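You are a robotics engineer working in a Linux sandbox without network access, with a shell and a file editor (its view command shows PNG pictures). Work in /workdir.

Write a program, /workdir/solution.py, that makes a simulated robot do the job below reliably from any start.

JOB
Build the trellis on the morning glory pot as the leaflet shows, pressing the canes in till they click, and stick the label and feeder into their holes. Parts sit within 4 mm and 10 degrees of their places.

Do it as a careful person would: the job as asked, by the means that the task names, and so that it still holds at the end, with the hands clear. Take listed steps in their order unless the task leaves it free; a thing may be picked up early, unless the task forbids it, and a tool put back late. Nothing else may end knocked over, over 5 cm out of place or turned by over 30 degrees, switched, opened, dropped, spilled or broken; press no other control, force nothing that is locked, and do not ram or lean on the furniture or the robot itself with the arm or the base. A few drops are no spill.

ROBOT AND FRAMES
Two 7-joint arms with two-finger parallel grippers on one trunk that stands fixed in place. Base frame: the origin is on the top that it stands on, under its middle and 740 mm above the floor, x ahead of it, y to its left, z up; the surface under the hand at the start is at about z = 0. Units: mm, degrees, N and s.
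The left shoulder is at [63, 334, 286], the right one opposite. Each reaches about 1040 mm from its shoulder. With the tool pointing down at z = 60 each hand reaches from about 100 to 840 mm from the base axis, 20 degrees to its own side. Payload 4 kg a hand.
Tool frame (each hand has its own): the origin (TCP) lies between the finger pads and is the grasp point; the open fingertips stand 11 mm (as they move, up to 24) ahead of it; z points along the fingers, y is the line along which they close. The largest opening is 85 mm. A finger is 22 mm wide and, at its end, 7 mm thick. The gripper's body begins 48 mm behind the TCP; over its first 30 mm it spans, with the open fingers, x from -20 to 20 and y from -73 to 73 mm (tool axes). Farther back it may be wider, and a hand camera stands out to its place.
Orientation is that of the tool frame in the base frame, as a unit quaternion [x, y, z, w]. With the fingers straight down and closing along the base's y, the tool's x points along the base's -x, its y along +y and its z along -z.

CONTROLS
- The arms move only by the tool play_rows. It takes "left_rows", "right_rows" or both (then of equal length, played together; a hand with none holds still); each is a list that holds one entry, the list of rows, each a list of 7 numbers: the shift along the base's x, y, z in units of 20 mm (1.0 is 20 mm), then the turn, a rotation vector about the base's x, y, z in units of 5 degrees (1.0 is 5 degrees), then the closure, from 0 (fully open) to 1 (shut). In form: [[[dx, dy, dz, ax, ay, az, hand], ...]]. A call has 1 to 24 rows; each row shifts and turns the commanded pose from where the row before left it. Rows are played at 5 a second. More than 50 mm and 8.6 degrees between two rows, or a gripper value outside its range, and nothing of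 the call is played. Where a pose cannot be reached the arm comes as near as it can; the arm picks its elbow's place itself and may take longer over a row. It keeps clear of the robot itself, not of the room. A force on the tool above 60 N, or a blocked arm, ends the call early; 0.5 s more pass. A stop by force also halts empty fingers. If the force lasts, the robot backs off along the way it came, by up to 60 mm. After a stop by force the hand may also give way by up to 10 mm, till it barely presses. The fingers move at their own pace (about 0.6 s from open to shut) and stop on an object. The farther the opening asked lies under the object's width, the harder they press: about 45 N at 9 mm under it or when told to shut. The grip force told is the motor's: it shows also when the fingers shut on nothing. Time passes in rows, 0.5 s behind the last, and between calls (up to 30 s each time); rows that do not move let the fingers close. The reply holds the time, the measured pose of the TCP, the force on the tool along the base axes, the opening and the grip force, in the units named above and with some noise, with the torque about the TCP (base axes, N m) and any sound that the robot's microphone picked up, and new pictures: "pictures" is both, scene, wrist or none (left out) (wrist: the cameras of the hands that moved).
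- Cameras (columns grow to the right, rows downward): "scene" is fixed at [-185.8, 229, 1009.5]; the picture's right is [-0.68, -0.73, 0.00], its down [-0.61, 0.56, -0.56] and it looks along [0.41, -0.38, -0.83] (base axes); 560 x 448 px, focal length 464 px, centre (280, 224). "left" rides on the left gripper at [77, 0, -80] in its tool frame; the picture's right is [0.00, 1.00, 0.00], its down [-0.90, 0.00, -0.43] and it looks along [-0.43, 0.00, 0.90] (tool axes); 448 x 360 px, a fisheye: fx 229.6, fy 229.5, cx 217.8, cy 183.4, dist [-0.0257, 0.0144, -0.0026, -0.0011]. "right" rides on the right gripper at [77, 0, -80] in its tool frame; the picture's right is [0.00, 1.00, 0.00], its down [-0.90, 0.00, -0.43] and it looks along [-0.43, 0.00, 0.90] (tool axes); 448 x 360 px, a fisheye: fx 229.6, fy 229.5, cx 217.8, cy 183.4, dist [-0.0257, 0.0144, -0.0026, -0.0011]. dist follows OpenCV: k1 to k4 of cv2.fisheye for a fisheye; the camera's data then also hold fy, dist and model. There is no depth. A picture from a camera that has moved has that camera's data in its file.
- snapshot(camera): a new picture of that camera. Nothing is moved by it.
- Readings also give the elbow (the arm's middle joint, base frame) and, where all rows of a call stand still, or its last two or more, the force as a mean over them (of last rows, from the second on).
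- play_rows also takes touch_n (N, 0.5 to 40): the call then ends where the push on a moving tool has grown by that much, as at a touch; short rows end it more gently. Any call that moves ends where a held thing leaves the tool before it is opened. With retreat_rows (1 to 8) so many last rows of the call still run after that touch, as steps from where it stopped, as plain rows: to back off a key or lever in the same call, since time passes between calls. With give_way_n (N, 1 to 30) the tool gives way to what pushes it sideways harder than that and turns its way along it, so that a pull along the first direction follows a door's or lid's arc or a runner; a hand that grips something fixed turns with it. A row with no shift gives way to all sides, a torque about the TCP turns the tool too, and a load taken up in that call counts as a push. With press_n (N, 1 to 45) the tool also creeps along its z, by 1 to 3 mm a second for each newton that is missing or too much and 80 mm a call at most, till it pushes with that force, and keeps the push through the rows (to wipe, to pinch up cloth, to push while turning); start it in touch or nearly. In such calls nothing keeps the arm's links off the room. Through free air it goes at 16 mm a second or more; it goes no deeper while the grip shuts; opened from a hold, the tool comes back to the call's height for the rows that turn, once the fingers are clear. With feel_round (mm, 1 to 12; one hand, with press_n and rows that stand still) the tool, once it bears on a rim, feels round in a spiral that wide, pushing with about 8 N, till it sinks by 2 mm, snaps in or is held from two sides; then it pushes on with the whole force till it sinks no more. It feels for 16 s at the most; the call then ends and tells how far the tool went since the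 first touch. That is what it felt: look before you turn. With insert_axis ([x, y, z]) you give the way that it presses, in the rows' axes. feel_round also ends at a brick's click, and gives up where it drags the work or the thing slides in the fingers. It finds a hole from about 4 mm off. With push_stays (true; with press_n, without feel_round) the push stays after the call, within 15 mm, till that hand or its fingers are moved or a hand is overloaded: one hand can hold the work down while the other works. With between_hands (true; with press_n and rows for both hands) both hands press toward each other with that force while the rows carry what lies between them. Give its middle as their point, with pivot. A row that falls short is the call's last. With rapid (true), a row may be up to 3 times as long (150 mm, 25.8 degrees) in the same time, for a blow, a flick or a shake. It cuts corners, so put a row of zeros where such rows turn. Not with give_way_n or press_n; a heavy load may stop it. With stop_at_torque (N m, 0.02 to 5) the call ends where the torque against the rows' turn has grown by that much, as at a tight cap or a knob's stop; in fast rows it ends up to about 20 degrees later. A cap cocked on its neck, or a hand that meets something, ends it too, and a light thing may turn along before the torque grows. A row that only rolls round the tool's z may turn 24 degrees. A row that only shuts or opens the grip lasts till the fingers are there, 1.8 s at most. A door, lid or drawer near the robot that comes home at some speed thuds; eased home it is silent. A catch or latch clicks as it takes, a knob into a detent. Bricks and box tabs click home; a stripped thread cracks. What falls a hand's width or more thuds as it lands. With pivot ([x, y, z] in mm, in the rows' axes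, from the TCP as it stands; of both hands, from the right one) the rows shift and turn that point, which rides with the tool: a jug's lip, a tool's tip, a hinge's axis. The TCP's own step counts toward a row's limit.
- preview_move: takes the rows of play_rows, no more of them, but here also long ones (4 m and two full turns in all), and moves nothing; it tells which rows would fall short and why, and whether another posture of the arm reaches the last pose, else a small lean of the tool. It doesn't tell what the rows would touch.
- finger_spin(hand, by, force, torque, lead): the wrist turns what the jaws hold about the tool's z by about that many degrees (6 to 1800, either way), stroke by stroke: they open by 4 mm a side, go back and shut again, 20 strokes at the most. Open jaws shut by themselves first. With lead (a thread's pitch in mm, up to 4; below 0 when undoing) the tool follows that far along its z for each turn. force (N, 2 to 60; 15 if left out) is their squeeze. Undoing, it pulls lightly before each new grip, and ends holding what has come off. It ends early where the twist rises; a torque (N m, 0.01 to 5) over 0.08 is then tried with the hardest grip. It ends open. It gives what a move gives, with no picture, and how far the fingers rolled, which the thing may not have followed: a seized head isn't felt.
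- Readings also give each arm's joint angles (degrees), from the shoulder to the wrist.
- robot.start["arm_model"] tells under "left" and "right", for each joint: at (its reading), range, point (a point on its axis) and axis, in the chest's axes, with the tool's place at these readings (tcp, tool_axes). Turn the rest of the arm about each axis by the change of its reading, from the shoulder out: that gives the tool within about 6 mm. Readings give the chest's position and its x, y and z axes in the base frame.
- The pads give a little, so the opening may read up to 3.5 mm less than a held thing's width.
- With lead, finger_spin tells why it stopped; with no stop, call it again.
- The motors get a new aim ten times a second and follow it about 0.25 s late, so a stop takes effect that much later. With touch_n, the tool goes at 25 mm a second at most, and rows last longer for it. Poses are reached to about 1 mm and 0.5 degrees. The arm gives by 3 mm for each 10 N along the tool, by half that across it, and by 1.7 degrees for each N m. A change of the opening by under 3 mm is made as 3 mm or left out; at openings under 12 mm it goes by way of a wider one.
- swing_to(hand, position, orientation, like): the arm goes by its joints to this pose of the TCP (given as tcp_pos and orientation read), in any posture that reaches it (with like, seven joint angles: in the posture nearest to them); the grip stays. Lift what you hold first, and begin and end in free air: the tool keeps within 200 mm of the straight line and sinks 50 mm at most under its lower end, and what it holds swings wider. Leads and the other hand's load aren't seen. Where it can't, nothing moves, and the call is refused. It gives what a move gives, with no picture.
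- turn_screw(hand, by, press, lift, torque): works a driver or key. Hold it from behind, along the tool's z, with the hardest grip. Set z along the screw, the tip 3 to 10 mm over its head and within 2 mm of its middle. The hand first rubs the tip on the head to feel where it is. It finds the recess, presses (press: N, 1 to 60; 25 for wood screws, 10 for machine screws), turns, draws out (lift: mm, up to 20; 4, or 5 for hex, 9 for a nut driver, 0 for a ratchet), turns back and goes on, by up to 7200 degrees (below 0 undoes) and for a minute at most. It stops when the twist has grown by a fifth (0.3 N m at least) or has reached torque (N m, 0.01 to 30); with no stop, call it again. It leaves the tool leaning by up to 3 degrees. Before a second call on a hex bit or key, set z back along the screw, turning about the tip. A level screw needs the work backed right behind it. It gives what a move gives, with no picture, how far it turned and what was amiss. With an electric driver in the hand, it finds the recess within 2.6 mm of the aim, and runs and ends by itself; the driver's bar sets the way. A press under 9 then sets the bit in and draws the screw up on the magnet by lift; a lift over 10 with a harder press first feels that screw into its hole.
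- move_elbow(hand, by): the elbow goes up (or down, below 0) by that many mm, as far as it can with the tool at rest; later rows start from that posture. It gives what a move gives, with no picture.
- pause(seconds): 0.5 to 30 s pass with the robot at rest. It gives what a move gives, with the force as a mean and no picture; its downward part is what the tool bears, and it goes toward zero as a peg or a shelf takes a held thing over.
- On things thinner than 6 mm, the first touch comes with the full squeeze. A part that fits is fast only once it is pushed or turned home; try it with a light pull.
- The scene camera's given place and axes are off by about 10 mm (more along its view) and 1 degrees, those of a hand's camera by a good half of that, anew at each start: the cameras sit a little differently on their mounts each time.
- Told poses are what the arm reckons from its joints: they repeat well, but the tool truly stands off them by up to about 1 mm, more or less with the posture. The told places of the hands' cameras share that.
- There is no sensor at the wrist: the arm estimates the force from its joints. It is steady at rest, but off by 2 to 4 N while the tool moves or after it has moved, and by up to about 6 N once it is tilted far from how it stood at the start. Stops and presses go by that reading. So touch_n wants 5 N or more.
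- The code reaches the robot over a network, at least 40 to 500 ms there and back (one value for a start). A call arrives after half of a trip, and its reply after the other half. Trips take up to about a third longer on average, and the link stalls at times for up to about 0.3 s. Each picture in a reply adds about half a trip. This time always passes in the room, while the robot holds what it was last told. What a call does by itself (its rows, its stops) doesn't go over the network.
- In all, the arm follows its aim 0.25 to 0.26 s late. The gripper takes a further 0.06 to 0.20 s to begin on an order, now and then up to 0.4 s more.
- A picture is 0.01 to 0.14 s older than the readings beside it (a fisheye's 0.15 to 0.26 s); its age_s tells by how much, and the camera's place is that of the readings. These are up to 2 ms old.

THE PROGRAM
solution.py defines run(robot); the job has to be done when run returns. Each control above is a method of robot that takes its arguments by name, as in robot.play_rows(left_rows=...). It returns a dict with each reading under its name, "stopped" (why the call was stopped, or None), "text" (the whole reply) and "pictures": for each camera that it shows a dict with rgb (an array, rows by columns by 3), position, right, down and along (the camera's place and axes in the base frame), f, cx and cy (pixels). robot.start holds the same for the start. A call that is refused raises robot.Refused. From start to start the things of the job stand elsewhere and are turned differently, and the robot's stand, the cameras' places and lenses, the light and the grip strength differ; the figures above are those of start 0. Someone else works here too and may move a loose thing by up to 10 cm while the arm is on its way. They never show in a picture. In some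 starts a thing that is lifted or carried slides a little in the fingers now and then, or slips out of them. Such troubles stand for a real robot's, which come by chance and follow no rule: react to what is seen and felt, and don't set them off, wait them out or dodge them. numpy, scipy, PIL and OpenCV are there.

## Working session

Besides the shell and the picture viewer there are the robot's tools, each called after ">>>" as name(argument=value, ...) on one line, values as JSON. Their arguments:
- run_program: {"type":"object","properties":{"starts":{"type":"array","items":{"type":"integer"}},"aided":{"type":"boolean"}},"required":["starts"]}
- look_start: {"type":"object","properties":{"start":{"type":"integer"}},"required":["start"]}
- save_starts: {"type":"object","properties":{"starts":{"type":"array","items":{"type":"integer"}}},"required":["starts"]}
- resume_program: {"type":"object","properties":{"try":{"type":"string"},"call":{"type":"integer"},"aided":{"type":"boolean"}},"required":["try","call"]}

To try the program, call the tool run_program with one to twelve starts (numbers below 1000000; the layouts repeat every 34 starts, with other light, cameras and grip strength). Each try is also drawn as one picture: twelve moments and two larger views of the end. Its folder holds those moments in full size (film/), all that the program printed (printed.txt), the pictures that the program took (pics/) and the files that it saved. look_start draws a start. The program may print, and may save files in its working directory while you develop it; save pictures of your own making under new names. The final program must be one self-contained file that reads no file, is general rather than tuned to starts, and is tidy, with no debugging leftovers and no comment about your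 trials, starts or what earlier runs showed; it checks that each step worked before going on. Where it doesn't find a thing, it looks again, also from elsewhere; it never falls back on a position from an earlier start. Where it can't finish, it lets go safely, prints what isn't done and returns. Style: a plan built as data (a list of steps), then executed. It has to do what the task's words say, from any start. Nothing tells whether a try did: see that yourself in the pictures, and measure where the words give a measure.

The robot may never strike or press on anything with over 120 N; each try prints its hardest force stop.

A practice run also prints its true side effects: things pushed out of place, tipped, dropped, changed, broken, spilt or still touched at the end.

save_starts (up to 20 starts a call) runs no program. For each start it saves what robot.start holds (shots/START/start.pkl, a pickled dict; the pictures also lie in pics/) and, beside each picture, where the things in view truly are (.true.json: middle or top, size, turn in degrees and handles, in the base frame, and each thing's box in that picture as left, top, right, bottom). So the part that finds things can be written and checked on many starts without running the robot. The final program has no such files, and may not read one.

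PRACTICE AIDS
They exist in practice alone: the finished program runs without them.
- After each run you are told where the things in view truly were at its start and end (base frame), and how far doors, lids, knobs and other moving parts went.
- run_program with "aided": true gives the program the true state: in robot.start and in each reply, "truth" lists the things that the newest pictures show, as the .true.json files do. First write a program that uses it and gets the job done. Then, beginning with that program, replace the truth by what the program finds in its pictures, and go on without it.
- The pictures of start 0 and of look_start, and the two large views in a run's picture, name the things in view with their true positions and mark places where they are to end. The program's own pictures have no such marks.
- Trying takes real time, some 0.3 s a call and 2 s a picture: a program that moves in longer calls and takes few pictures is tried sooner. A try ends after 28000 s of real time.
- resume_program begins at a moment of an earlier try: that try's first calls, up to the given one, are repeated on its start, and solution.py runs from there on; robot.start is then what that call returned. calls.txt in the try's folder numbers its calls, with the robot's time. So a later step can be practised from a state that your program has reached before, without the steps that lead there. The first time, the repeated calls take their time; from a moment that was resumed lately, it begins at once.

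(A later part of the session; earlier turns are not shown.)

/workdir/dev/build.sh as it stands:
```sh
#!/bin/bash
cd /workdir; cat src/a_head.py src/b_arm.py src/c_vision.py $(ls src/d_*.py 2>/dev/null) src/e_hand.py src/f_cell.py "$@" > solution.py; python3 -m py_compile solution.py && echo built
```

```bash
cd /workdir; cat src/f_cell.py src/d_find.py
```

```text
# ---------------------------------------------------------------- the work place

CAMERA_IN_TOOL = frame((77, 0, -80), Rotation.from_matrix(
    np.column_stack([Y, (-0.9026, 0, -0.4306), (-0.4306, 0, 0.9026)])).as_matrix())
ABOVE_ALL, ABOVE_SMALL_PARTS, ABOVE_FLAT_PARTS = 280.0, 125.0, 35.0


def kind_of(name):
    return name.split()[0]


def viewpoint(target, distance, azimuth, elevation, upside_down):
    """The tool pose from which the camera sees the target a little above its fingers."""
    sight = -direction(azimuth, elevation)
    right = direction(azimuth + (90 if upside_down else -90), 0)
    camera = frame(target - distance * sight, np.column_stack([right, np.cross(sight, right), sight]))
    return camera @ turn(X, -9) @ inverse(CAMERA_IN_TOOL)


def sameness(way, target, views, spread):
    """A cost for looking at the target from a direction that differs by less than the spread from earlier ones."""
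    angles = np.array([angle_between(way, view.pose[:3, 3] - target) for view in views])
    return 1.5 * np.maximum(spread - np.minimum(angles, 180 - angles), 0).sum()


def body_balls(kind, pose):
    """Balls (x, y, z, radius) that cover a thing."""
    if kind in HOOPS:
        balls = [(*corner(a, 6), 10) for a in range(0, 360, 9)]
    else:
        balls = {"pot": [(0, 0, 62, 82), (22, 0, 165, 48)],
                 "leaflet": [(z / 2 - 71, y, z - 5, 36) for y in range(-180, 181, 45) for z in range(30, 265, 45)],
                 "label": [(0, 0, z, 8) for z in (6, 20, 34, 48)] + [(0, y, 72, 18) for y in (-12, 12)],
                 "feeder": [(0, 0, z, 6) for z in (5, 17, 29)] + [(0, 0, z, 13) for z in (50, 67, 84, 101)],
                 "cane": [(0, 0, z, 8) for z in np.linspace(6, CANE_LENGTH - 6, 22)]}[kind]
    balls = np.array(balls, float)
    return np.column_stack([carry(pose, balls[:, :3]), balls[:, 3]])


def blocks_of(kind, pose):
    """Upright obstacles that cover a thing."""
    if kind == "pot":
        return ([block(pose, RIM_TOP, radius=85), block(pose @ shift(19, -3), 152, (14, 31), 12),
                 block(pose @ shift(23, 4.5) @ turn(Z, 27), 180, (33, 12), 7), block(pose @ shift(25, 1), 212, (7, 18), 12)]
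                + [block(pose @ frame(corner(a, 0)), RIM_TOP, radius=11) for a in CORNERS])
    if kind == "leaflet":
        return [block(pose @ shift(near / 2), top, ((200 - near) / 2, 215))
                for near, top in ((0, 30), (15, 70), (35, 130), (65, 200), (100, 275))]
    if kind == "holder":
        return [block(pose, 36, (22, 60))]
    if kind in HOOPS:
        pieces = [pose @ frame(corner(a, 6)) @ turn(Z, a) for a in range(0, 360, 45)]
        return [block(piece, piece[2, 3] + 10 + 38 * abs(piece[2, 1]), (0, 30), 10) for piece in pieces]
    if kind == "label" and pose[2, 2] > 0.9:
        return [block(pose, pose[2, 3] + LABEL_LENGTH, (0, 24), 2)]
    foot, head = carry(pose, [0 * Z, LENGTH[kind] * Z])
    radius = {"cane": 6, "feeder": 12, "label": 25}[kind]
    top = max(foot[2], head[2]) + min(radius, 12) * np.hypot(*pose[:2, 2])
    return [block(frame((foot + head) / 2) @ turn(Z, heading(head - foot)), top,
                  (np.hypot(*(head - foot)[:2]) / 2, 0), radius)]


class Cell:
    """Both hands and what is known of the things round them."""

    def __init__(self, robot):
        readings = {key: value for key, value in robot.start.items() if key != "pictures"}
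        self.hands = [Hand(robot, name, readings) for name in ("left", "right")]
        self.things, self.seats = {}, {}    # poses: in the base frame; of fitted parts, in the pot's frame
        self.first_views = [self.view_of(hand, robot.start["pictures"][hand.name]) for hand in self.hands]
        self.floor, self.walls, self.pot_astray = ABOVE_ALL, None, False
        self.measure_table(self.first_views)

    def measure_table(self, views):
        far, right = table_edges(views)
        self.walls = (far, right - 10)

    def set_pot(self, pose):
        self.things["pot"] = pose = shift(*pose[:2, 3]) @ turn(Z, heading(pose[:2, 0]))
        self.things.update({name: pose @ seat for name, seat in self.seats.items()})
        self.pot_astray = False

    def set_seat(self, name, seat):
        self.seats[name], self.things[name] = seat, self.things["pot"] @ seat

    def set_holder(self):
        """The block that holds label and feeder lies between them."""
        label, feeder = self.things["label"], self.things["feeder"]
        if label[2, 2] > 0.9 and abs(apart(label, feeder)[0] - 62) < 10:
            self.things["holder"] = frame((label + feeder)[:3, 3] / 2, label[:3, :3])

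    def other(self, hand):
        return self.hands[hand is self.hands[0]]

    def by_distance(self, point):
        return sorted(self.hands, key=lambda hand: np.linalg.norm(hand.arm.shoulder - point))

    # ------------------------------------------------ moving

    @staticmethod
    def loaded_balls(hand):
        balls = gripper_balls(hand.width)
        return np.vstack([balls, body_balls(kind_of(hand.load), inverse(hand.grasp))]) if hand.load else balls

    def blocks(self, hand, ignore=()):
        mast = [block(np.eye(4), 1200, radius=45), block(np.eye(4), 80, (90, 30), 5),
                block(frame(self.other(hand).arm.shoulder), 350, radius=52)]
        away = [*ignore, *(h.load for h in self.hands)]
        return mast + [b for name, pose in self.things.items() if name not in away for b in blocks_of(kind_of(name), pose)]

    def space(self, hand):
        """What the hand and its load must avoid on the way."""
        other = self.other(hand)
        return Space(hand.arm, self.loaded_balls(hand), self.blocks(hand), self.walls, self.floor,
                     other.balls(self.loaded_balls(other)))

    def work_space(self, hand, opening, part, watched=False):
        """What the hand must avoid while it handles the part. The other arm is parked, will watch, or holds the part."""
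        other = self.other(hand)
        shoulder, pot = other.arm.shoulder, self.things["pot"][:3, 3]
        other_arm, room = (shoulder + np.outer(range(0, 450, 60), Z), np.full(8, 78)), None
        if watched:
            room = np.linspace(pot + 200 * unit(shoulder - pot) + 200 * Z, shoulder + 300 * Z, 5)
        elif other.load:
            other_arm = other.silhouette()
        return Space(hand.arm, gripper_balls(opening), self.blocks(hand, [part]), self.walls, -5.0, other_arm, room)

    def travel(self, hand, ranked):
        """Swings to the first posture of a well ranked way that it finds a path to; returns its option."""
        space, goals = self.space(hand), []
        for way in ranked:
            if len(goals) < 30 and all(np.abs(way[2] - goal[2]).max() > 10 + len(goals) for goal in goals):
                goals += [way] if min(space.clearance(way[2][None])) > -3 else []
        postures, costs = np.array([goal[2] for goal in goals]), np.array([goal[0] for goal in goals])
        route = next(filter(None, (goals and space.route(hand.joints, postures, costs, margin) for margin in SWING_MARGINS)), None)
        if route is None:
            raise NoWay(f"the {hand.name} hand has no free way")
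        _, which, posture = goals[route[0]]
        if np.abs(posture - hand.joints).max() > 0.5:
            hand.parked = False
            hand.free_height = 0.0
            hand.swing(route[1])
        hand.free_height = hand.aim[2, 3]
        return which

    def park(self, hand):
        """Takes an empty hand up and to its own side, away from the work."""
        if not hand.parked and not hand.load:
            side, above_base = np.sign(hand.arm.shoulder[1]), hand.arm.shoulder * [1, 1, 0] + 540 * Z
            options = [(0.3 * abs(azimuth - 60), [frame(above_base) @ turn(Z, side * azimuth) @ shift(330) @ turn(Y, 145) @ turn(Z, roll)])
                       for azimuth in range(-15, 76, 15) for roll in range(0, 360, 45)]
            self.travel(hand, self.space(hand).rank(options, hand.joints, 12))
            hand.parked = True

    # ------------------------------------------------ looking

    def view_of(self, hand, picture):
        return View(picture, hand.camera, map(np.concatenate, zip(*(h.silhouette() for h in self.hands))))

    def look(self, hand):
        hand.rest()
        return self.view_of(hand, hand.call("snapshot", camera=hand.name)["pictures"][hand.name])

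    def past_known(self, view):
        """The view without what the leaflet, the pot and the fitted parts hide."""
        balls = [body_balls(kind_of(name), self.things[name]) for name in ("leaflet", "pot", *self.seats) if name in self.things]
        return view.behind(np.vstack(balls)[:, :3], np.vstack(balls)[:, 3]) if balls else view

    def look_at(self, hand, target, distances, elevations, sights=(), dislike=lambda way: 0, seen=None):
        """A picture of the target; the first distance and elevation are liked best.

        The sights, above all the first, should be in free view; the thing named seen hides nothing.
        """
        space, options = self.space(hand), []
        hiding, other_arm = replace(space, blocks=self.blocks(hand, [seen]), floor=-50), self.other(hand).silhouette()
        steps = np.r_[np.arange(14.0, 60, 5), np.arange(60.0, 450, 15)][:, None]
        for distance, elevation, azimuth in itertools.product(distances, elevations, range(0, 360, 15)):
            way = direction(azimuth, elevation)
            cost = 0.1 * abs(distance - distances[0]) + 0.4 * abs(elevation - elevations[0]) + dislike(way)
            for number, sight in enumerate(sights):
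                ray = sight + np.minimum(steps, distance - 30) * unit(target + distance * way - sight)
                if min(hiding.gaps(ray).min(), ball_gap(ray, np.zeros(len(ray)), *other_arm)) < 1:
                    cost += 25 if number else 500
            options += [(cost + 3 * flip, [viewpoint(target, distance, azimuth, elevation, flip)]) for flip in (0, 1)]
        self.travel(hand, space.rank(options, hand.joints, 15))
        return self.look(hand)

    def look_round(self, hand, target, count, spread, *wishes, earlier=()):
        """Pictures of the target from directions that differ, also from those of earlier ones."""
        views = []
        for _ in range(count):
            views.append(self.look_at(hand, target, *wishes, dislike=lambda way: sameness(way, target, [*earlier, *views], spread)))
        return views

    def look_with_either(self, target, *wishes):
        for hand in self.by_distance(target):
            with suppress(NoWay):
                if not hand.load:
                    self.park(self.other(hand))
                    return self.look_at(hand, target, *wishes)
        raise NoWay("no hand can get a view")

    def spot(self, name, views, near=None, fallen=False):
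        """Notes where the thing is if the views show it."""
        kind = kind_of(name)
        found = find(views if kind in ("pot", "leaflet") else list(map(self.past_known, views)), kind, near, fallen)
        if found is not None and kind == "pot":
            self.set_pot(found)
        elif found is not None:
            self.things[name] = found
        return found is not None

    def search(self, name, near, fallen=False):
        """Looks over the table, place by place, until the thing is found."""
        places = [np.array([x, y, 0.0]) for x in (250, self.walls[0] - 180) for y in np.arange(self.walls[1] + 220, 600, 280)]
        for place in [near * [1, 1, 0]] + sorted(places, key=lambda place: np.linalg.norm(place - near)):
            with suppress(NoWay):
                if self.spot(name, [self.look_with_either(place, (420, 500, 580), (70, 80, 55))], fallen=fallen):
                    return
        raise Trouble(f"the {name} is not to be seen")

    def calibrate(self, hand):
        """Finds how the hand's camera sits on its mount, from pictures all round the pot."""
        self.park(self.other(hand))
        views = self.look_round(hand, carry(self.things["pot"], 110 * Z), 4, 50, (220, 260, 310, 380), (60, 75, 45, 35))
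        for search in (30, 45, 30):
            pot, = fit(views, [Guess("pot", self.things["pot"], (20, 20, 0.3, 0, 0, 10))], search, calibrate=True)
            self.set_pot(pot.pose)
            if min(pot.shares) > 0.65:
                hand.camera.calibrated = True
                return views
        hand.camera.mount = np.eye(4)
        self.spot("pot", views)
        raise Trouble(f"the {hand.name} camera's pictures of the pot don't agree")
# ---------------------------------------------------------------- finding things on the table

MAP_STEP, MAP_REACH, NEARBY = 3.0, 600.0, 150.0
BLOCK_FLOOR, REST_HEIGHT = 6.0, 16.5
LENGTH = {"cane": CANE_LENGTH, "feeder": FEEDER_LENGTH, "label": LABEL_LENGTH}


def propped(width, slope):
    """Tilts a thing that is that wide along x about its middle, and keeps its low end on the table."""
    return shift(z=width / 2 * abs(np.sin(np.radians(slope)))) @ turn(Y, slope)


def lying(kind, height, slope=0):
    """A long part on its side: its x points up."""
    return raised(propped(LENGTH[kind], slope), height) @ turn(Y, -90) @ shift(z=-LENGTH[kind] / 2)


# For each kind: how it rests as supplied, the turns to try that at, and how it may rest after a fall.
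FALLEN_HOOP = [propped(2 * SOCKET_RING, slope) for slope in (5, 12, 20, 30, 40)]
RESTING = {"pot": (np.eye(4), range(0, 360, 3), []),
           "leaflet": (np.eye(4), range(-45, 45), []),
           "yellow": (np.eye(4), range(0, 90, 2), FALLEN_HOOP),
           "red": (np.eye(4), range(0, 90, 2), FALLEN_HOOP),
           "cane": (lying("cane", REST_HEIGHT), range(0, 360, 2),
                    [lying("cane", 7, slope) for slope in (0, 8, -8, 18, -18, 30, -30)]),
           "feeder": (shift(z=BLOCK_FLOOR), range(0, 360, 8),
                      [lying("feeder", FEEDER_RADIUS, slope) for slope in (0, 22, -22)]),
           "label": (shift(z=BLOCK_FLOOR), range(0, 360, 6),
                     [lying("label", 1.5, slope) for slope in (0, 25, -25, 40, -40)] + [lying("label", 37.5)])}
LEAST_VOTES = {"pot": 110, "leaflet": 26, "yellow": 80, "red": 65, "cane": 62, "feeder": 28, "label": 28}


def middle(kind, pose):
    return carry(pose, LENGTH.get(kind, 0) / 2 * Z)


def at_rest(kind, pose, height_doubt=1.0, tilt_doubt=0.5):
    """A guess for a thing that rests somewhere near that pose."""
    up = np.abs(pose[2, :3]) > 0.7
    in_block = kind in LENGTH and up[2] and pose[2, 3] < 30
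    turns = np.where(up, 8, tilt_doubt) * [1, 1, kind not in RODS]
    return Guess(kind, pose, (*np.where(up, height_doubt, 15), *turns), 37 if in_block else -np.inf)


def sweep(view, kind, resting, turns, count, near=None):
    """The places and turns at which the resting thing's outline meets the most edges."""
    centre, reach = (view.pose[:3, 3], MAP_REACH) if near is None else (near, NEARBY + LENGTH.get(kind, 200) / 2)
    offsets = np.arange(-reach, reach, MAP_STEP)
    ground = np.stack(np.meshgrid(centre[0] + offsets, centre[1] + offsets, [0.0], indexing="ij"), -1)[:, :, 0]
    maps, pairs, margin = {}, [], 90

    def map_of(channel, level):
        if (channel, level) not in maps:
            points = ground + level * MAP_STEP * Z
            pixels = view.project(points)
            values, seen = view.sample(channel, pixels), view.shows(points, pixels)
            plain = CHANNELS[channel](*WOOD)
            maps[channel, level] = np.pad(np.where(seen, values - plain, 0), margin).astype(np.int16)
        return maps[channel, level]

    standing = kind in LENGTH and resting[2, 2] > 0.7
    eye = carry(inverse(resting), (-300 * standing, 0, 400))
    for channel, edge in OUTLINES[kind](eye):
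        edge = edge[carry(resting, edge[:, 0])[:, 2] > at_rest(kind, resting).hidden_below]
        pairs += [(channel, carry(resting, [point + 2.5 * toward, point - 2.5 * toward]))
                  for point, _, toward in edge[::1 + len(edge) // 60]]
    best, best_yaw = np.full(ground.shape[:2], -1, np.int16), np.zeros(ground.shape[:2])
    for yaw in turns:
        score, spin = np.zeros_like(best), turn(Z, yaw)
        for channel, pair in pairs:
            bright, dark = (map_of(channel, k)[margin + i:, margin + j:][:len(best), :len(best)]
                            for i, j, k in np.round(carry(spin, pair) / MAP_STEP).astype(int))
            score += cv2.min(cv2.max(cv2.subtract(bright, dark), -20), 20)
        best_yaw[score > best], best = yaw, np.maximum(best, score)
    poses = []
    for _ in range(count):
        i, j = np.unravel_index(np.argmax(best), best.shape)
        poses.append(frame(ground[i, j]) @ turn(Z, best_yaw[i, j]) @ resting)
        along = poses[-1][1::-1, 2] * LENGTH.get(kind, 0) / MAP_STEP
        cv2.line(best, *(np.int32((j, i) + s * along).tolist() for s in (1, -1)), -1, 18)
    return poses


def look_alikes(kind, pose):
    """Poses that are easily taken for this one."""
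    if kind == "pot":
        return [pose @ turn(Z, a) for a in (0, 90, 180, 270)]
    if kind in HOOPS and pose[2, 2] < 0.999:
        return [pose @ turn(Z, a) for a in range(0, 90, 6)]
    if kind == "cane":
        return [pose, pose @ shift(z=CANE_LENGTH) @ turn(X, 180)]
    return [pose]


def refine(views, kind, pose, search, *doubts):
    """The best fit of a thing that rests near that pose."""
    guesses = [fit(views, [at_rest(kind, alike, *doubts)], search)[0] for alike in look_alikes(kind, pose)]
    return max(guesses, key=lambda guess: guess.votes)


def is_clear(view, guess, share):
    """Whether enough of the outline is seen. Any thin line would pass for a label seen from its edge."""
    sight = unit(view.pose[:3, 3] - middle(guess.kind, guess.pose))
    edgewise = guess.kind == "label" and abs(sight @ guess.pose[:3, 0]) < 0.15
    return guess.support > share and guess.votes >= LEAST_VOTES[guess.kind] and not edgewise


def find_fallen(views, kind, restings, near, share, *doubts):
    guesses = [(view, fit([view], [refine([view], kind, pose, 3, *doubts)], 0)[0])
               for view, resting in itertools.product(views, restings)
               for pose in sweep(view, kind, resting, range(0, 360, 3), 2, near)]
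    return [guess for view, guess in guesses if is_clear(view, guess, share)]


def find(views, kind, near=None, fallen=False):
    """The pose of the clearest thing of that kind, or None."""
    supplied, turns, after_fall = RESTING[kind]
    lean = 4 if fallen and kind in STAKES else 0.5
    guesses = [(view, refine([view], kind, pose, 2, 1 if view.camera.calibrated else 6, lean))
               for view in views for pose in sweep(view, kind, supplied, turns, 4, near)]
    clear = [guess for view, guess in guesses if is_clear(view, guess, 0.75)]
    if fallen and not any(guess.support > 0.9 for guess in clear):
        flat = after_fall[:1] if kind in STAKES else []
        clear += find_fallen(views, kind, flat, near, 0.7) or find_fallen(views, kind, after_fall, near, 0.8, 10, 8)
    return max(clear, key=lambda guess: guess.votes * guess.support ** 2).pose if clear else None


def table_edges(views):
    """The table's far and right edge, as far as bare wood is seen to reach."""
    xs, ys = np.arange(100, 1100, 5.0), np.arange(-1500, 700, 5.0)
    ground = np.stack(np.meshgrid(xs, ys, [0.0], indexing="ij"), -1)[:, :, 0]
    wood = np.zeros(ground.shape[:2], bool)
    for view in views:
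        pixels = view.project(ground)
        rgb = cv2.remap(cv2.blur(view.rgb, (3, 3)), pixels.astype(np.float32), None, cv2.INTER_LINEAR) / WOOD
        near = np.linalg.norm(ground - view.pose[:3, 3], axis=2) < 2 * view.pose[2, 3]
        wood |= near & view.shows(ground, pixels) & (rgb[..., 2] < 1.06 * rgb[..., 0]) & (rgb[..., 0] > 0.4)
    _, labels, stats, _ = cv2.connectedComponentsWithStats(cv2.morphologyEx(np.uint8(wood), cv2.MORPH_OPEN, np.ones((5, 5))))
    table = labels == 1 + np.argmax(stats[1:, cv2.CC_STAT_AREA])
    return xs[table.sum(1) > 20].max(), ys[table.sum(0) > 20].min()
```

```bash
cd /workdir; dev/build.sh src/g_job.py dev/logwrap.py dev/full.py; cat dev/full.py | head; grep -n "^RESUME" solution.py; ls runs | tail -3
```

```text
built
RESUME=None
def run(robot):
    global ROB
    ROB=robot=Logged(robot)
    b,k0=restore(robot,RESUME) if RESUME else (Builder(robot),0)
    res='DONE'; t0=time.time()
    try:
        for k,step in list(enumerate(PLAN))[k0:]:
            robot.busy=lambda: [TRUE[kind_of(step.arguments[0])]] if step.arguments else []
            dump(b,k)
1773:RESUME=None
047_start42
047_start45
047_start46
```

>>> run_program(starts=[200,201,202,203,204,205,206,207,208,209,210,211], aided=true)

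```text
start 200: the program ran to its end; ended at 998 s after 568 calls; force stops 0; side effects: none; picture: runs/048_start200/film.png
truly, at the start (base frame, mm): yellow hoop middle [268.0, -90.0, 6.0], turned -160.0 degrees; red hoop middle [568.0, -209.0, 6.0], turned 180.0 degrees; plant label middle [545.0, 8.0, 51.0], turned -85.0 degrees; plant feeder middle [550.0, -53.0, 62.0], turned -85.0 degrees; green cane middle [309.0, 406.0, 17.0], turned 179.0 degrees; green cane middle [351.0, 405.0, 17.0], turned -1.0 degrees; green cane middle [395.0, 404.0, 17.0], turned -1.0 degrees; green cane middle [439.0, 403.0, 17.0], turned -1.0 degrees; trellis leaflet middle [595.0, 477.0, 133.0], turned -91.0 degrees; cane rest middle [374.0, 402.0, 8.0], turned -91.0 degrees; morning glory pot middle [405.0, 140.0, 106.0], turned -90.0 degrees; label block middle [548.0, -22.0, 18.0], turned -85.0 degrees
truly, at the end (base frame, mm): yellow hoop middle [405.0, 140.0, 226.0], turned 90.0 degrees; red hoop middle [405.0, 140.0, 346.0], turned -90.0 degrees; plant label middle [363.0, 160.0, 115.0], turned -89.0 degrees; plant feeder middle [381.0, 103.0, 126.0], turned 135.0 degrees; green cane middle [339.0, 73.0, 223.0], turned 90.0 degrees; green cane middle [471.0, 207.0, 223.0], turned -76.0 degrees; green cane middle [338.0, 206.0, 223.0], turned -76.0 degrees; green cane middle [472.0, 74.0, 223.0], turned -78.0 degrees
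                                                                                                                                                                                                                                                                                                                                                                                                                                                                                                                                                                                                                                                                                                                                                                                                                                                                                                                                                                                                                                                                                                                                                                                                                                                                                                                                                                                                                                                                                                                                                                                                                                                                                                                                                                                                                                                                                                                                                                                                                                                                                                                                                                                                                                                                                                                                                                                                                                                                                                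                                                                   
RESULT DONE real 1388s cpu 100s

start 201: the program ran to its end; ended at 1266 s after 610 calls; force stops 0; side effects: none; picture: runs/048_start201/film.png
truly, at the start (base frame, mm): yellow hoop middle [206.0, -129.0, 6.0], turned 10.0 degrees; red hoop middle [552.0, -224.0, 6.0], turned -3.0 degrees; plant label middle [574.0, -17.0, 51.0], turned -121.0 degrees; plant feeder middle [542.0, -70.0, 62.0], turned -121.0 degrees; green cane middle [347.0, 408.0, 17.0], turned -175.0 degrees; green cane middle [389.0, 411.0, 17.0], turned 5.0 degrees; green cane middle [433.0, 415.0, 17.0], turned 5.0 degrees; green cane middle [477.0, 419.0, 17.0], turned 5.0 degrees; trellis leaflet middle [630.0, 286.0, 133.0], turned -92.0 degrees; cane rest middle [412.0, 411.0, 8.0], turned -85.0 degrees; morning glory pot middle [405.0, 90.0, 106.0], turned -90.0 degrees; label block middle [558.0, -43.0, 18.0], turned -121.0 degrees
truly, at the end (base frame, mm): yellow hoop middle [405.0, 90.0, 226.0], turned 90.0 degrees; red hoop middle [405.0, 90.0, 346.0], turned 90.0 degrees; plant label middle [363.0, 110.0, 115.0], turned 90.0 degrees; plant feeder middle [381.0, 54.0, 126.0], turned 175.0 degrees; green cane middle [339.0, 156.0, 223.0], turned -103.0 degrees; green cane middle [339.0, 23.0, 223.0], turned 135.0 degrees; green cane middle [471.0, 23.0, 223.0], turned -78.0 degrees; green cane middle [472.0, 156.0, 223.0], turned -75.0 degrees
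                                                                                                                                                                                                                                                                                                                                                                                                                                                                                                                                                                                                                                                                                                                                                                                                                                                                                                                                                                                                                                                                                                                                                                                                                                                                                                                                                                                                                                                                                                                                                                                                                                                                                                                                                                                                                                                                                                                                                                                                                                                                                                                                                                                                                                                                                                                                                                                                                                                                                                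                                                                   
RESULT DONE real 1643s cpu 101s

start 202: the program ran to its end; ended at 1176 s after 644 calls; force stops 0; side effects: none; picture: runs/048_start202/film.png
truly, at the start (base frame, mm): yellow hoop middle [327.0, -181.0, 6.0], turned -87.0 degrees; red hoop middle [596.0, -214.0, 6.0], turned -97.0 degrees; plant label middle [576.0, -6.0, 51.0], turned -53.0 degrees; plant feeder middle [613.0, -56.0, 62.0], turned -53.0 degrees; green cane middle [261.0, 450.0, 17.0], turned 157.0 degrees; green cane middle [300.0, 434.0, 17.0], turned -23.0 degrees; green cane middle [340.0, 417.0, 17.0], turned -23.0 degrees; green cane middle [381.0, 400.0, 17.0], turned -23.0 degrees; morning glory pot middle [405.0, 90.0, 106.0], turned -90.0 degrees; trellis leaflet middle [609.0, 320.0, 133.0], turned -89.0 degrees; cane rest middle [320.0, 422.0, 8.0], turned -113.0 degrees; label block middle [594.0, -30.0, 18.0], turned -53.0 degrees
truly, at the end (base frame, mm): yellow hoop middle [405.0, 90.0, 228.0], turned -179.0 degrees; red hoop middle [405.0, 90.0, 346.0], turned 0.0 degrees; plant label middle [363.0, 110.0, 115.0], turned 90.0 degrees; plant feeder middle [381.0, 54.0, 126.0], turned -90.0 degrees; green cane middle [471.0, 157.0, 223.0], turned -67.0 degrees; green cane middle [339.0, 23.0, 223.0], turned 135.0 degrees; green cane middle [472.0, 24.0, 223.0], turned 105.0 degrees; green cane middle [338.0, 156.0, 223.0], turned -90.0 degrees
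                                                                                                                                                                                                                                                                                                                                                                                                                                                                                                                                                                                                                                                                                                                                                                                                                                                                                                                                                                                                                                                                                                                                                                                                                                                                                                                                                                                                                                                                                                                                                                                                                                                                                                                                                                                                                                                                                                                                                                                                                                                                                                                                                                                                                                                                                                                                                                                                                                                                                                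                                                                   
RESULT DONE real 1604s cpu 110s

start 203: the program ran to its end; ended at 1146 s after 567 calls; force stops 0; side effects: none; picture: runs/048_start203/film.png
truly, at the start (base frame, mm): yellow hoop middle [327.0, -502.0, 6.0], turned -177.0 degrees; red hoop middle [605.0, -561.0, 6.0], turned 13.0 degrees; plant label middle [559.0, -293.0, 51.0], turned -69.0 degrees; plant feeder middle [581.0, -350.0, 62.0], turned -69.0 degrees; green cane middle [168.0, 102.0, 17.0], turned 149.0 degrees; green cane middle [204.0, 80.0, 17.0], turned -31.0 degrees; green cane middle [242.0, 58.0, 17.0], turned -31.0 degrees; green cane middle [280.0, 35.0, 17.0], turned -31.0 degrees; trellis leaflet middle [612.0, 135.0, 133.0], turned -92.0 degrees; label block middle [570.0, -321.0, 18.0], turned -69.0 degrees; morning glory pot middle [405.0, -210.0, 106.0], turned -90.0 degrees
truly, at the end (base frame, mm): yellow hoop middle [405.0, -210.0, 226.0], turned 90.0 degrees; red hoop middle [405.0, -210.0, 346.0], turned 90.0 degrees; plant label middle [363.0, -190.0, 115.0], turned -88.0 degrees; plant feeder middle [381.0, -246.0, 126.0], turned -149.0 degrees; green cane middle [339.0, -277.0, 223.0], turned 96.0 degrees; green cane middle [338.0, -144.0, 223.0], turned -90.0 degrees; green cane middle [471.0, -143.0, 223.0], turned -76.0 degrees; green cane middle [472.0, -276.0, 223.0], turned -76.0 degrees
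                                                                                                                                                                                                                                                                                                                                                                                                                                                                                                                                                                                                                                                                                                                                                                                                                                                                                                                                                                                                                                                                                                                                                                                                                                                                                                                                                                                                                                                                                                                                                                                                                                                                                                                                                                                                                                                                                                                                                                                                                                                                                                                                                                                                                                                                                                                                                                                                                                                                                                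                                                                    
RESULT DONE real 1559s cpu 94s

start 204: the program ran to its end; ended at 1166 s after 663 calls; force stops 0; side effects: none; picture: runs/048_start204/film.png
truly, at the start (base frame, mm): yellow hoop middle [231.0, -464.0, 6.0], turned 179.0 degrees; red hoop middle [478.0, -571.0, 6.0], turned 86.0 degrees; plant label middle [507.0, -265.0, 51.0], turned -71.0 degrees; plant feeder middle [527.0, -323.0, 62.0], turned -71.0 degrees; green cane middle [199.0, 114.0, 17.0], turned 155.0 degrees; green cane middle [237.0, 96.0, 17.0], turned -25.0 degrees; green cane middle [277.0, 77.0, 17.0], turned -25.0 degrees; green cane middle [317.0, 58.0, 17.0], turned -25.0 degrees; trellis leaflet middle [520.0, 57.0, 133.0], turned -87.0 degrees; morning glory pot middle [305.0, -210.0, 106.0], turned -90.0 degrees; label block middle [517.0, -293.0, 18.0], turned -71.0 degrees; cane rest middle [257.0, 84.0, 8.0], turned -115.0 degrees
truly, at the end (base frame, mm): yellow hoop middle [305.0, -209.0, 226.0], turned -179.0 degrees; red hoop middle [305.0, -209.0, 346.0], turned 91.0 degrees; plant label middle [263.0, -190.0, 115.0], turned -90.0 degrees; plant feeder middle [282.0, -246.0, 126.0], turned 49.0 degrees; green cane middle [238.0, -144.0, 223.0], turned -100.0 degrees; green cane middle [240.0, -277.0, 223.0], turned 120.0 degrees; green cane middle [371.0, -142.0, 223.0], turned -91.0 degrees; green cane middle [373.0, -275.0, 223.0], turned -75.0 degrees
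                                                                                                                                                                                                                                                                                                                                                                                                                                                                                                                                                                                                                                                                                                                                                                                                                                                                                                                                                                                                                                                                                                                                                                                                                                                                                                                                                                                                                                                                                                                                                                                                                                                                                                                                                                                                                                                                                                                                                                                                                                                                                                                                                                                                                                                                                                                                                                                                                                                                                                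                                                                    
RESULT DONE real 1568s cpu 96s

start 205: the program ran to its end; ended at 990 s after 558 calls; force stops 0; side effects: none; picture: runs/048_start205/film.png
truly, at the start (base frame, mm): yellow hoop middle [252.0, -212.0, 6.0], turned 18.0 degrees; red hoop middle [527.0, -224.0, 6.0], turned -148.0 degrees; plant label middle [571.0, 65.0, 51.0], turned -71.0 degrees; plant feeder middle [591.0, 6.0, 62.0], turned -71.0 degrees; green cane middle [259.0, 377.0, 17.0], turned 180.0 degrees; green cane middle [301.0, 377.0, 17.0], turned 0.0 degrees; green cane middle [345.0, 377.0, 17.0], turned 0.0 degrees; green cane middle [389.0, 377.0, 17.0], turned 0.0 degrees; morning glory pot middle [355.0, 90.0, 106.0], turned -90.0 degrees; trellis leaflet middle [561.0, 475.0, 133.0], turned -81.0 degrees; label block middle [581.0, 36.0, 18.0], turned -71.0 degrees; cane rest middle [324.0, 374.0, 8.0], turned -90.0 degrees
truly, at the end (base frame, mm): yellow hoop middle [355.0, 90.0, 226.0], turned 90.0 degrees; red hoop middle [355.0, 90.0, 346.0], turned 1.0 degrees; plant label middle [313.0, 109.0, 115.0], turned -91.0 degrees; plant feeder middle [331.0, 53.0, 126.0], turned -151.0 degrees; green cane middle [289.0, 156.0, 223.0], turned -103.0 degrees; green cane middle [422.0, 156.0, 223.0], turned -46.0 degrees; green cane middle [289.0, 23.0, 223.0], turned 133.0 degrees; green cane middle [421.0, 23.0, 223.0], turned -94.0 degrees
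                                                                                                                                                                                                                                                                                                                                                                                                                                                                                                                                                                                                                                                                                                                                                                                                                                                                                                                                                                                                                                                                                                                                                                                                                                                                                                                                                                                                                                                                                                                                                                                                                                                                                                                                                                                                                                                                                                                                                                                                                                                                                                                                                                                                                                                                                                                                                                                                                                                                                                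                                                                    
RESULT DONE real 1401s cpu 95s

start 206: the program ran to its end; ended at 1072 s after 548 calls; force stops 0; side effects: none; picture: runs/048_start206/film.png
truly, at the start (base frame, mm): yellow hoop middle [312.0, -466.0, 6.0], turned -81.0 degrees; red hoop middle [550.0, -610.0, 6.0], turned -9.0 degrees; plant label middle [525.0, -349.0, 51.0], turned -70.0 degrees; plant feeder middle [546.0, -407.0, 62.0], turned -70.0 degrees; green cane middle [151.0, 81.0, 17.0], turned 173.0 degrees; green cane middle [192.0, 76.0, 17.0], turned -7.0 degrees; green cane middle [236.0, 71.0, 17.0], turned -7.0 degrees; green cane middle [280.0, 66.0, 17.0], turned -7.0 degrees; trellis leaflet middle [547.0, 151.0, 133.0], turned -97.0 degrees; morning glory pot middle [405.0, -210.0, 106.0], turned -90.0 degrees; label block middle [535.0, -378.0, 18.0], turned -70.0 degrees
truly, at the end (base frame, mm): yellow hoop middle [405.0, -210.0, 226.0], turned -179.0 degrees; red hoop middle [405.0, -210.0, 346.0], turned 91.0 degrees; plant label middle [362.0, -190.0, 115.0], turned -89.0 degrees; plant feeder middle [382.0, -247.0, 126.0], turned -150.0 degrees; green cane middle [472.0, -276.0, 223.0], turned 82.0 degrees; green cane middle [339.0, -277.0, 223.0], turned 88.0 degrees; green cane middle [338.0, -144.0, 223.0], turned -107.0 degrees; green cane middle [471.0, -143.0, 223.0], turned -76.0 degrees
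                                                                                                                                                                                                                                                                                                                                                                                                                                                                                                                                                                                                                                                                                                                                                                                                                                                                                                                                                                                                                                                                                                                                                                                                                                                                                                                                                                                                                                                                                                                                                                                                                                                                                                                                                                                                                                                                                                                                                                                                                                                                                                                                                                                                                                                                                                                                                                                                                                                                                                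                                                                    
RESULT DONE real 1511s cpu 93s

start 207: the program ran to its end; ended at 1047 s after 563 calls; force stops 0; side effects: none; picture: runs/048_start207/film.png
truly, at the start (base frame, mm): yellow hoop middle [177.0, -683.0, 6.0], turned 108.0 degrees; red hoop middle [562.0, -1010.0, 6.0], turned 139.0 degrees; plant label middle [547.0, -748.0, 51.0], turned -116.0 degrees; plant feeder middle [520.0, -803.0, 62.0], turned -116.0 degrees; green cane middle [210.0, -346.0, 17.0], turned -172.0 degrees; green cane middle [251.0, -340.0, 17.0], turned 8.0 degrees; green cane middle [295.0, -334.0, 17.0], turned 8.0 degrees; green cane middle [338.0, -327.0, 17.0], turned 8.0 degrees; morning glory pot middle [405.0, -610.0, 106.0], turned -90.0 degrees; cane rest middle [274.0, -339.0, 8.0], turned -82.0 degrees; trellis leaflet middle [598.0, -263.0, 133.0], turned -77.0 degrees
truly, at the end (base frame, mm): yellow hoop middle [405.0, -610.0, 227.0], turned 90.0 degrees; red hoop middle [405.0, -610.0, 346.0], turned -180.0 degrees; plant label middle [364.0, -589.0, 115.0], turned -90.0 degrees; plant feeder middle [382.0, -648.0, 126.0], turned -1.0 degrees; green cane middle [339.0, -543.0, 223.0], turned 30.0 degrees; green cane middle [472.0, -543.0, 223.0], turned 60.0 degrees; green cane middle [339.0, -676.0, 223.0], turned 47.0 degrees; green cane middle [472.0, -676.0, 223.0], turned 25.0 degrees
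                                                                                                                                                                                                                                                                                                                                                                                                                                                                                                                                                                                                                                                                                                                                                                                                                                                                                                                                                                                                                                                                                                                                                                                                                                                                                                                                                                                                                                                                                                                                                                                                                                                                                                                                                                                                                                                                                                                                                                                                                                                                                                                                                                                                                                                                                                                                                                                                                                                                                                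                                                                    
RESULT DONE real 1460s cpu 89s

start 208: the program ran to its end; ended at 1188 s after 600 calls; force stops 0; side effects: none; picture: runs/048_start208/film.png
truly, at the start (base frame, mm): yellow hoop middle [170.0, -741.0, 6.0], turned 122.0 degrees; red hoop middle [498.0, -949.0, 6.0], turned -70.0 degrees; plant label middle [658.0, -611.0, 51.0], turned -124.0 degrees; plant feeder middle [623.0, -662.0, 62.0], turned -124.0 degrees; green cane middle [184.0, -300.0, 17.0], turned -177.0 degrees; green cane middle [226.0, -298.0, 17.0], turned 3.0 degrees; green cane middle [270.0, -296.0, 17.0], turned 3.0 degrees; green cane middle [314.0, -294.0, 17.0], turned 3.0 degrees; morning glory pot middle [405.0, -610.0, 106.0], turned -90.0 degrees; trellis leaflet middle [572.0, -278.0, 133.0], turned -75.0 degrees; cane rest middle [249.0, -300.0, 8.0], turned -87.0 degrees; label block middle [641.0, -636.0, 18.0], turned -124.0 degrees; folded green shorts middle [325.0, 218.0, 24.0], turned -89.0 degrees; folded grey shorts middle [319.0, 210.0, 8.0], turned -91.0 degrees
truly, at the end (base frame, mm): yellow hoop middle [403.0, -610.0, 227.0], turned 3.0 degrees; red hoop middle [403.0, -610.0, 346.0], turned 3.0 degrees; plant label middle [360.0, -592.0, 115.0], turned 93.0 degrees; plant feeder middle [380.0, -647.0, 126.0], turned -100.0 degrees; green cane middle [333.0, -547.0, 223.0], turned 52.0 degrees; green cane middle [340.0, -680.0, 223.0], turned 35.0 degrees; green cane middle [465.0, -540.0, 223.0], turned 62.0 degrees; green cane middle [472.0, -673.0, 223.0], turned 44.0 degrees
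                                                                                                                                                                                                                                                                                                                                                                                                                                                                                                                                                                                                                                                                                                                                                                                                                                                                                                                                                                                                                                                                                                                                                                                                                                                                                                                                                                                                                                                                                                                                                                                                                                                                                                                                                                                                                                                                                                                                                                                                                                                                                                                                                                                                                                                                                                                                                                                                                                                                                                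                                                                    
RESULT DONE real 1594s cpu 93s

start 209: the program ran to its end; ended at 1169 s after 637 calls; force stops 0; side effects: none; picture: runs/048_start209/film.png
truly, at the start (base frame, mm): yellow hoop middle [314.0, -155.0, 6.0], turned 2.0 degrees; red hoop middle [603.0, -333.0, 6.0], turned -93.0 degrees; plant label middle [529.0, -92.0, 51.0], turned -107.0 degrees; plant feeder middle [510.0, -151.0, 62.0], turned -107.0 degrees; green cane middle [233.0, 323.0, 17.0], turned -173.0 degrees; green cane middle [275.0, 328.0, 17.0], turned 7.0 degrees; green cane middle [319.0, 334.0, 17.0], turned 7.0 degrees; green cane middle [362.0, 340.0, 17.0], turned 7.0 degrees; trellis leaflet middle [568.0, 474.0, 133.0], turned -83.0 degrees; label block middle [520.0, -120.0, 18.0], turned -107.0 degrees; morning glory pot middle [405.0, 90.0, 106.0], turned -90.0 degrees; cane rest middle [298.0, 329.0, 8.0], turned -83.0 degrees
truly, at the end (base frame, mm): yellow hoop middle [405.0, 90.0, 226.0], turned -91.0 degrees; red hoop middle [405.0, 90.0, 346.0], turned 90.0 degrees; plant label middle [363.0, 110.0, 115.0], turned -90.0 degrees; plant feeder middle [381.0, 54.0, 126.0], turned -171.0 degrees; green cane middle [471.0, 24.0, 223.0], turned 78.0 degrees; green cane middle [338.0, 157.0, 223.0], turned -63.0 degrees; green cane middle [471.0, 157.0, 223.0], turned -48.0 degrees; green cane middle [339.0, 24.0, 223.0], turned 133.0 degrees
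                                                                                                                                                                                                                                                                                                                                                                                                                                                                                                                                                                                                                                                                                                                                                                                                                                                                                                                                                                                                                                                                                                                                                                                                                                                                                                                                                                                                                                                                                                                                                                                                                                                                                                                                                                                                                                                                                                                                                                                                                                                                                                                                                                                                                                                                                                                                                                                                                                                                                                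                                                                   
RESULT DONE real 1541s cpu 103s

start 210: the program ran to its end; ended at 1111 s after 545 calls; force stops 0; side effects: none; picture: runs/048_start210/film.png
truly, at the start (base frame, mm): yellow hoop middle [349.0, -501.0, 6.0], turned -89.0 degrees; red hoop middle [586.0, -584.0, 6.0], turned -81.0 degrees; plant label middle [571.0, -291.0, 51.0], turned -74.0 degrees; plant feeder middle [588.0, -350.0, 62.0], turned -74.0 degrees; green cane middle [154.0, 84.0, 17.0], turned 168.0 degrees; green cane middle [196.0, 74.0, 17.0], turned -12.0 degrees; green cane middle [239.0, 65.0, 17.0], turned -12.0 degrees; green cane middle [281.0, 55.0, 17.0], turned -12.0 degrees; trellis leaflet middle [573.0, 109.0, 133.0], turned -93.0 degrees; morning glory pot middle [405.0, -210.0, 106.0], turned -90.0 degrees; label block middle [579.0, -320.0, 18.0], turned -74.0 degrees; cane rest middle [217.0, 67.0, 8.0], turned -102.0 degrees
truly, at the end (base frame, mm): yellow hoop middle [405.0, -210.0, 226.0], turned 180.0 degrees; red hoop middle [405.0, -209.0, 346.0], turned 0.0 degrees; plant label middle [363.0, -189.0, 115.0], turned -90.0 degrees; plant feeder middle [381.0, -246.0, 126.0], turned -155.0 degrees; green cane middle [338.0, -144.0, 223.0], turned -86.0 degrees; green cane middle [472.0, -276.0, 223.0], turned -90.0 degrees; green cane middle [471.0, -143.0, 223.0], turned -87.0 degrees; green cane middle [339.0, -276.0, 223.0], turned 89.0 degrees
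                                                                                                                                                                                                                                                                                                                                                                                                                                                                                                                                                                                                                                                                                                                                                                                                                                                                                                                                                                                                                                                                                                                                                                                                                                                                                                                                                                                                                                                                                                                                                                                                                                                                                                                                                                                                                                                                                                                                                                                                                                                                                                                                                                                                                                                                                                                                                                                                                                                                                                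                                                                    
RESULT DONE real 1517s cpu 87s

start 211: the program did not end by itself; ended at 499 s after 230 calls; force stops 0; side effects: mg cane4 is still touched; picture: runs/048_start211/film.png
truly, at the start (base frame, mm): yellow hoop middle [343.0, -454.0, 6.0], turned -71.0 degrees; red hoop middle [558.0, -565.0, 6.0], turned -45.0 degrees; plant label middle [622.0, -222.0, 51.0], turned -104.0 degrees; plant feeder middle [607.0, -282.0, 62.0], turned -104.0 degrees; green cane middle [183.0, 88.0, 17.0], turned 152.0 degrees; green cane middle [220.0, 68.0, 17.0], turned -28.0 degrees; green cane middle [259.0, 47.0, 17.0], turned -28.0 degrees; green cane middle [298.0, 27.0, 17.0], turned -28.0 degrees; trellis leaflet middle [560.0, 172.0, 133.0], turned -96.0 degrees; morning glory pot middle [405.0, -210.0, 106.0], turned -90.0 degrees; cane rest middle [239.0, 55.0, 8.0], turned -118.0 degrees; label block middle [615.0, -251.0, 18.0], turned -104.0 degrees
truly, at the end (base frame, mm): yellow hoop middle [343.0, -454.0, 6.0], turned -71.0 degrees; red hoop middle [558.0, -565.0, 6.0], turned -45.0 degrees; plant label middle [363.0, -190.0, 115.0], turned -89.0 degrees; plant feeder middle [380.0, -246.0, 126.0], turned -162.0 degrees; green cane middle [181.0, 90.0, 17.0], turned 151.0 degrees; green cane middle [472.0, -276.0, 223.0], turned 87.0 degrees; green cane middle [257.0, 49.0, 17.0], turned -29.0 degrees; green cane middle [472.0, -142.0, 272.0], turned -61.0 degrees; morning glory pot middle [405.0, -210.0, 106.0], turned -90.0 degrees; label block middle [615.0, -251.0, 18.0], turned -104.0 degrees; trellis leaflet middle [560.0, 172.0, 133.0], turned -96.0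 degrees; cane rest middle [237.0, 57.0, 8.0], turned -119.0 degrees
/0.0 ['head pan, tilt: [-26.3, 65.6]']
   #210 t461.2 play_ l {'touch_n': 8.0} p[267.6, -22.2, 84.9] F[0.4, 1.0, 0.5] w29.9/0.0 ['head pan, tilt: [-26.3, 65.6]']
   # 211 pause ['head pan, tilt: [-26.3, 65.6]']
   #212 snap left
  fit47 refine cane sup 1/.99 v168 moved [ 0.85 -0.78  0.34 -0.08 -0.22 -0.  ] at [296.2   28.78  17.24] err [-0.8   1.78  0.24] yaw -118.9/-28.0 tilt 90.1/90
  fit48 refine cane sup .86/.80 v139 moved [-0.6   0.21  1.76 -0.16  0.19  0.  ] at [297.18  30.62  16.78] err [ 0.18  3.62 -0.22] yaw -118.9/-28.0 tilt 89.9/90
  fit49 refine cane sup 1/.99 v168 moved [ 0.85 -0.78  0.34 -0.08 -0.22 -0.  ] at [296.2   28.78  17.24] err [-0.8   1.78  0.24] yaw -118.9/-28.0 tilt 90.1/90
  fit50 refine cane sup .86/.80 v139 moved [-0.6   0.21  1.76 -0.16  0.19  0.  ] at [297.18  30.62  16.78] err [ 0.18  3.62 -0.22] yaw -118.9/-28.0 tilt 89.9/90
   #213 t464.0 play_ l  p[268.0, -22.6, 70.0] F[-0.8, -0.5, -0.3] w29.9/0.0 ['head pan, tilt: [-26.3, 65.6]']
   #214 t465.0 play_ l  p[268.0, -22.7, 70.3] F[-0.6, -0.4, -0.3] w29.9/0.1 ['head pan, tilt: [-26.3, 65.6]']
   #215 t467.3 play_ l {'touch_n': 8.0} p[268.0, -22.5, 34.3] F[0.2, 0.2, 0.8] w29.9/0.0 ['head pan, tilt: [-26.3, 65.6]']
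   #216 t468.7 play_ l  p[268.0, -22.6, 34.6] F[-0.2, 0.6, 1.4] w10.3/60.7 ['head pan, tilt: [-26.3, 65.6]']
   #217 t470.6 play_ l  p[268.4, -22.3, 75.2] F[-0.3, 0.4, 0.1] w10.3/61.0 ['head pan, tilt: [-26.3, 65.6]']
   #218 t472.2 play_ l  p[268.3, -22.2, 155.7] F[1.2, 0.3, 0.3] w10.3/60.5 ['head pan, tilt: [-26.3, 65.6]']
   #219 t476.6 swing l  p[201.9, -98.1, 232.6] F[1.3, 3.4, 1.3] w10.3/60.6 ['head pan, tilt: [-26.3, 65.6]']
   #220 t480.5 swing l  p[460.0, -96.2, 411.0] F[2.6, 1.0, -0.4] w10.3/61.3 ['head pan, tilt: [-26.3, 65.6]']
   #221 t482.1 swing l  p[467.6, -125.5, 360.9] F[4.2, 1.1, 1.0] w10.3/60.7 ['head pan, tilt: [-26.3, 65.6]']
   #222 t484.2 play_ l {'touch_n': 8.0} p[467.2, -125.0, 328.7] F[4.2, 1.4, 0.9] w10.3/60.8 ['head pan, tilt: [-26.3, 65.6]']
   #223 t485.8 play_ r  p[225.3, -615.6, 540.1] F[-0.4, 1.7, -0.5] w84.9/0.1 ['head pan, tilt: [-26.3, 65.6]']
   #224 t490.7 swing r  p[400.7, -548.1, 388.0] F[0.1, 1.1, 1.2] w84.9/0.0 ['head pan, tilt: [-26.3, 65.6]']
   #225 t494.0 swing r  p[481.9, -422.2, 245.0] F[0.6, 0.7, 1.6] w84.9/0.1 ['head pan, tilt: [-26.3, 65.6]']
   #226 t497.3 swing r  p[513.9, -298.1, 194.1] F[1.7, 1.7, 1.5] w84.9/0.1 ['head pan, tilt: [-26.3, 65.6]']
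   # 227 pause ['head pan, tilt: [-26.3, 65.6]']
   #228 snap right
```

```bash
cd /workdir; ls runs | tail -13; ls runs/048_start211 | head -30; tail -5 runs/048_start211/calls.txt | cut -c1-400; echo; tail -c 600 runs/048_start211/printed.txt; echo; for d in runs/048_*; do echo $d $(grep -c "head pan" $d/printed.txt) $(wc -l < $d/printed.txt) $(wc -c < $d/printed.txt); done; free -m; df -h /workdir | tail -1
```

```text
047_start46
048_start200
048_start201
048_start202
048_start203
048_start204
048_start205
048_start206
048_start207
048_start208
048_start209
048_start210
048_start211
calls.txt
film
film.png
pics
printed.txt
solution.py
state0.pkl
state1.pkl
state2.pkl
state3.pkl
state4.pkl
224 490.7 s swing_to
225 494.0 s swing_to
226 497.3 s swing_to
227 498.6 s pause
228 498.8 s snapshot

': 8.0} p[467.2, -125.0, 328.7] F[4.2, 1.4, 0.9] w10.3/60.8 ['head pan, tilt: [-26.3, 65.6]']
   #223 t485.8 play_ r  p[225.3, -615.6, 540.1] F[-0.4, 1.7, -0.5] w84.9/0.1 ['head pan, tilt: [-26.3, 65.6]']
   #224 t490.7 swing r  p[400.7, -548.1, 388.0] F[0.1, 1.1, 1.2] w84.9/0.0 ['head pan, tilt: [-26.3, 65.6]']
   #225 t494.0 swing r  p[481.9, -422.2, 245.0] F[0.6, 0.7, 1.6] w84.9/0.1 ['head pan, tilt: [-26.3, 65.6]']
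   #226 t497.3 swing r  p[513.9, -298.1, 194.1] F[1.7, 1.7, 1.5] w84.9/0.1 ['head pan, tilt: [-26.3, 65.6]']
   # 227 pause ['head pan, tilt: [-26.3, 65.6]']
   #228 snap right

runs/048_start200 0 386 34098
runs/048_start201 0 422 37650
runs/048_start202 0 437 38376
runs/048_start203 0 394 34313
runs/048_start204 0 439 39811
runs/048_start205 0 397 35051
runs/048_start206 0 388 34528
runs/048_start207 0 393 34931
runs/048_start208 0 415 37044
runs/048_start209 0 484 39275
runs/048_start210 0 383 34083
runs/048_start211 201 262 26081
               total        used        free      shared  buff/cache   available
Mem:            3984         302        3767          13          76        3682
Swap:              0           0           0
/dev/vda        252G  5.4G   76G   7% /
```

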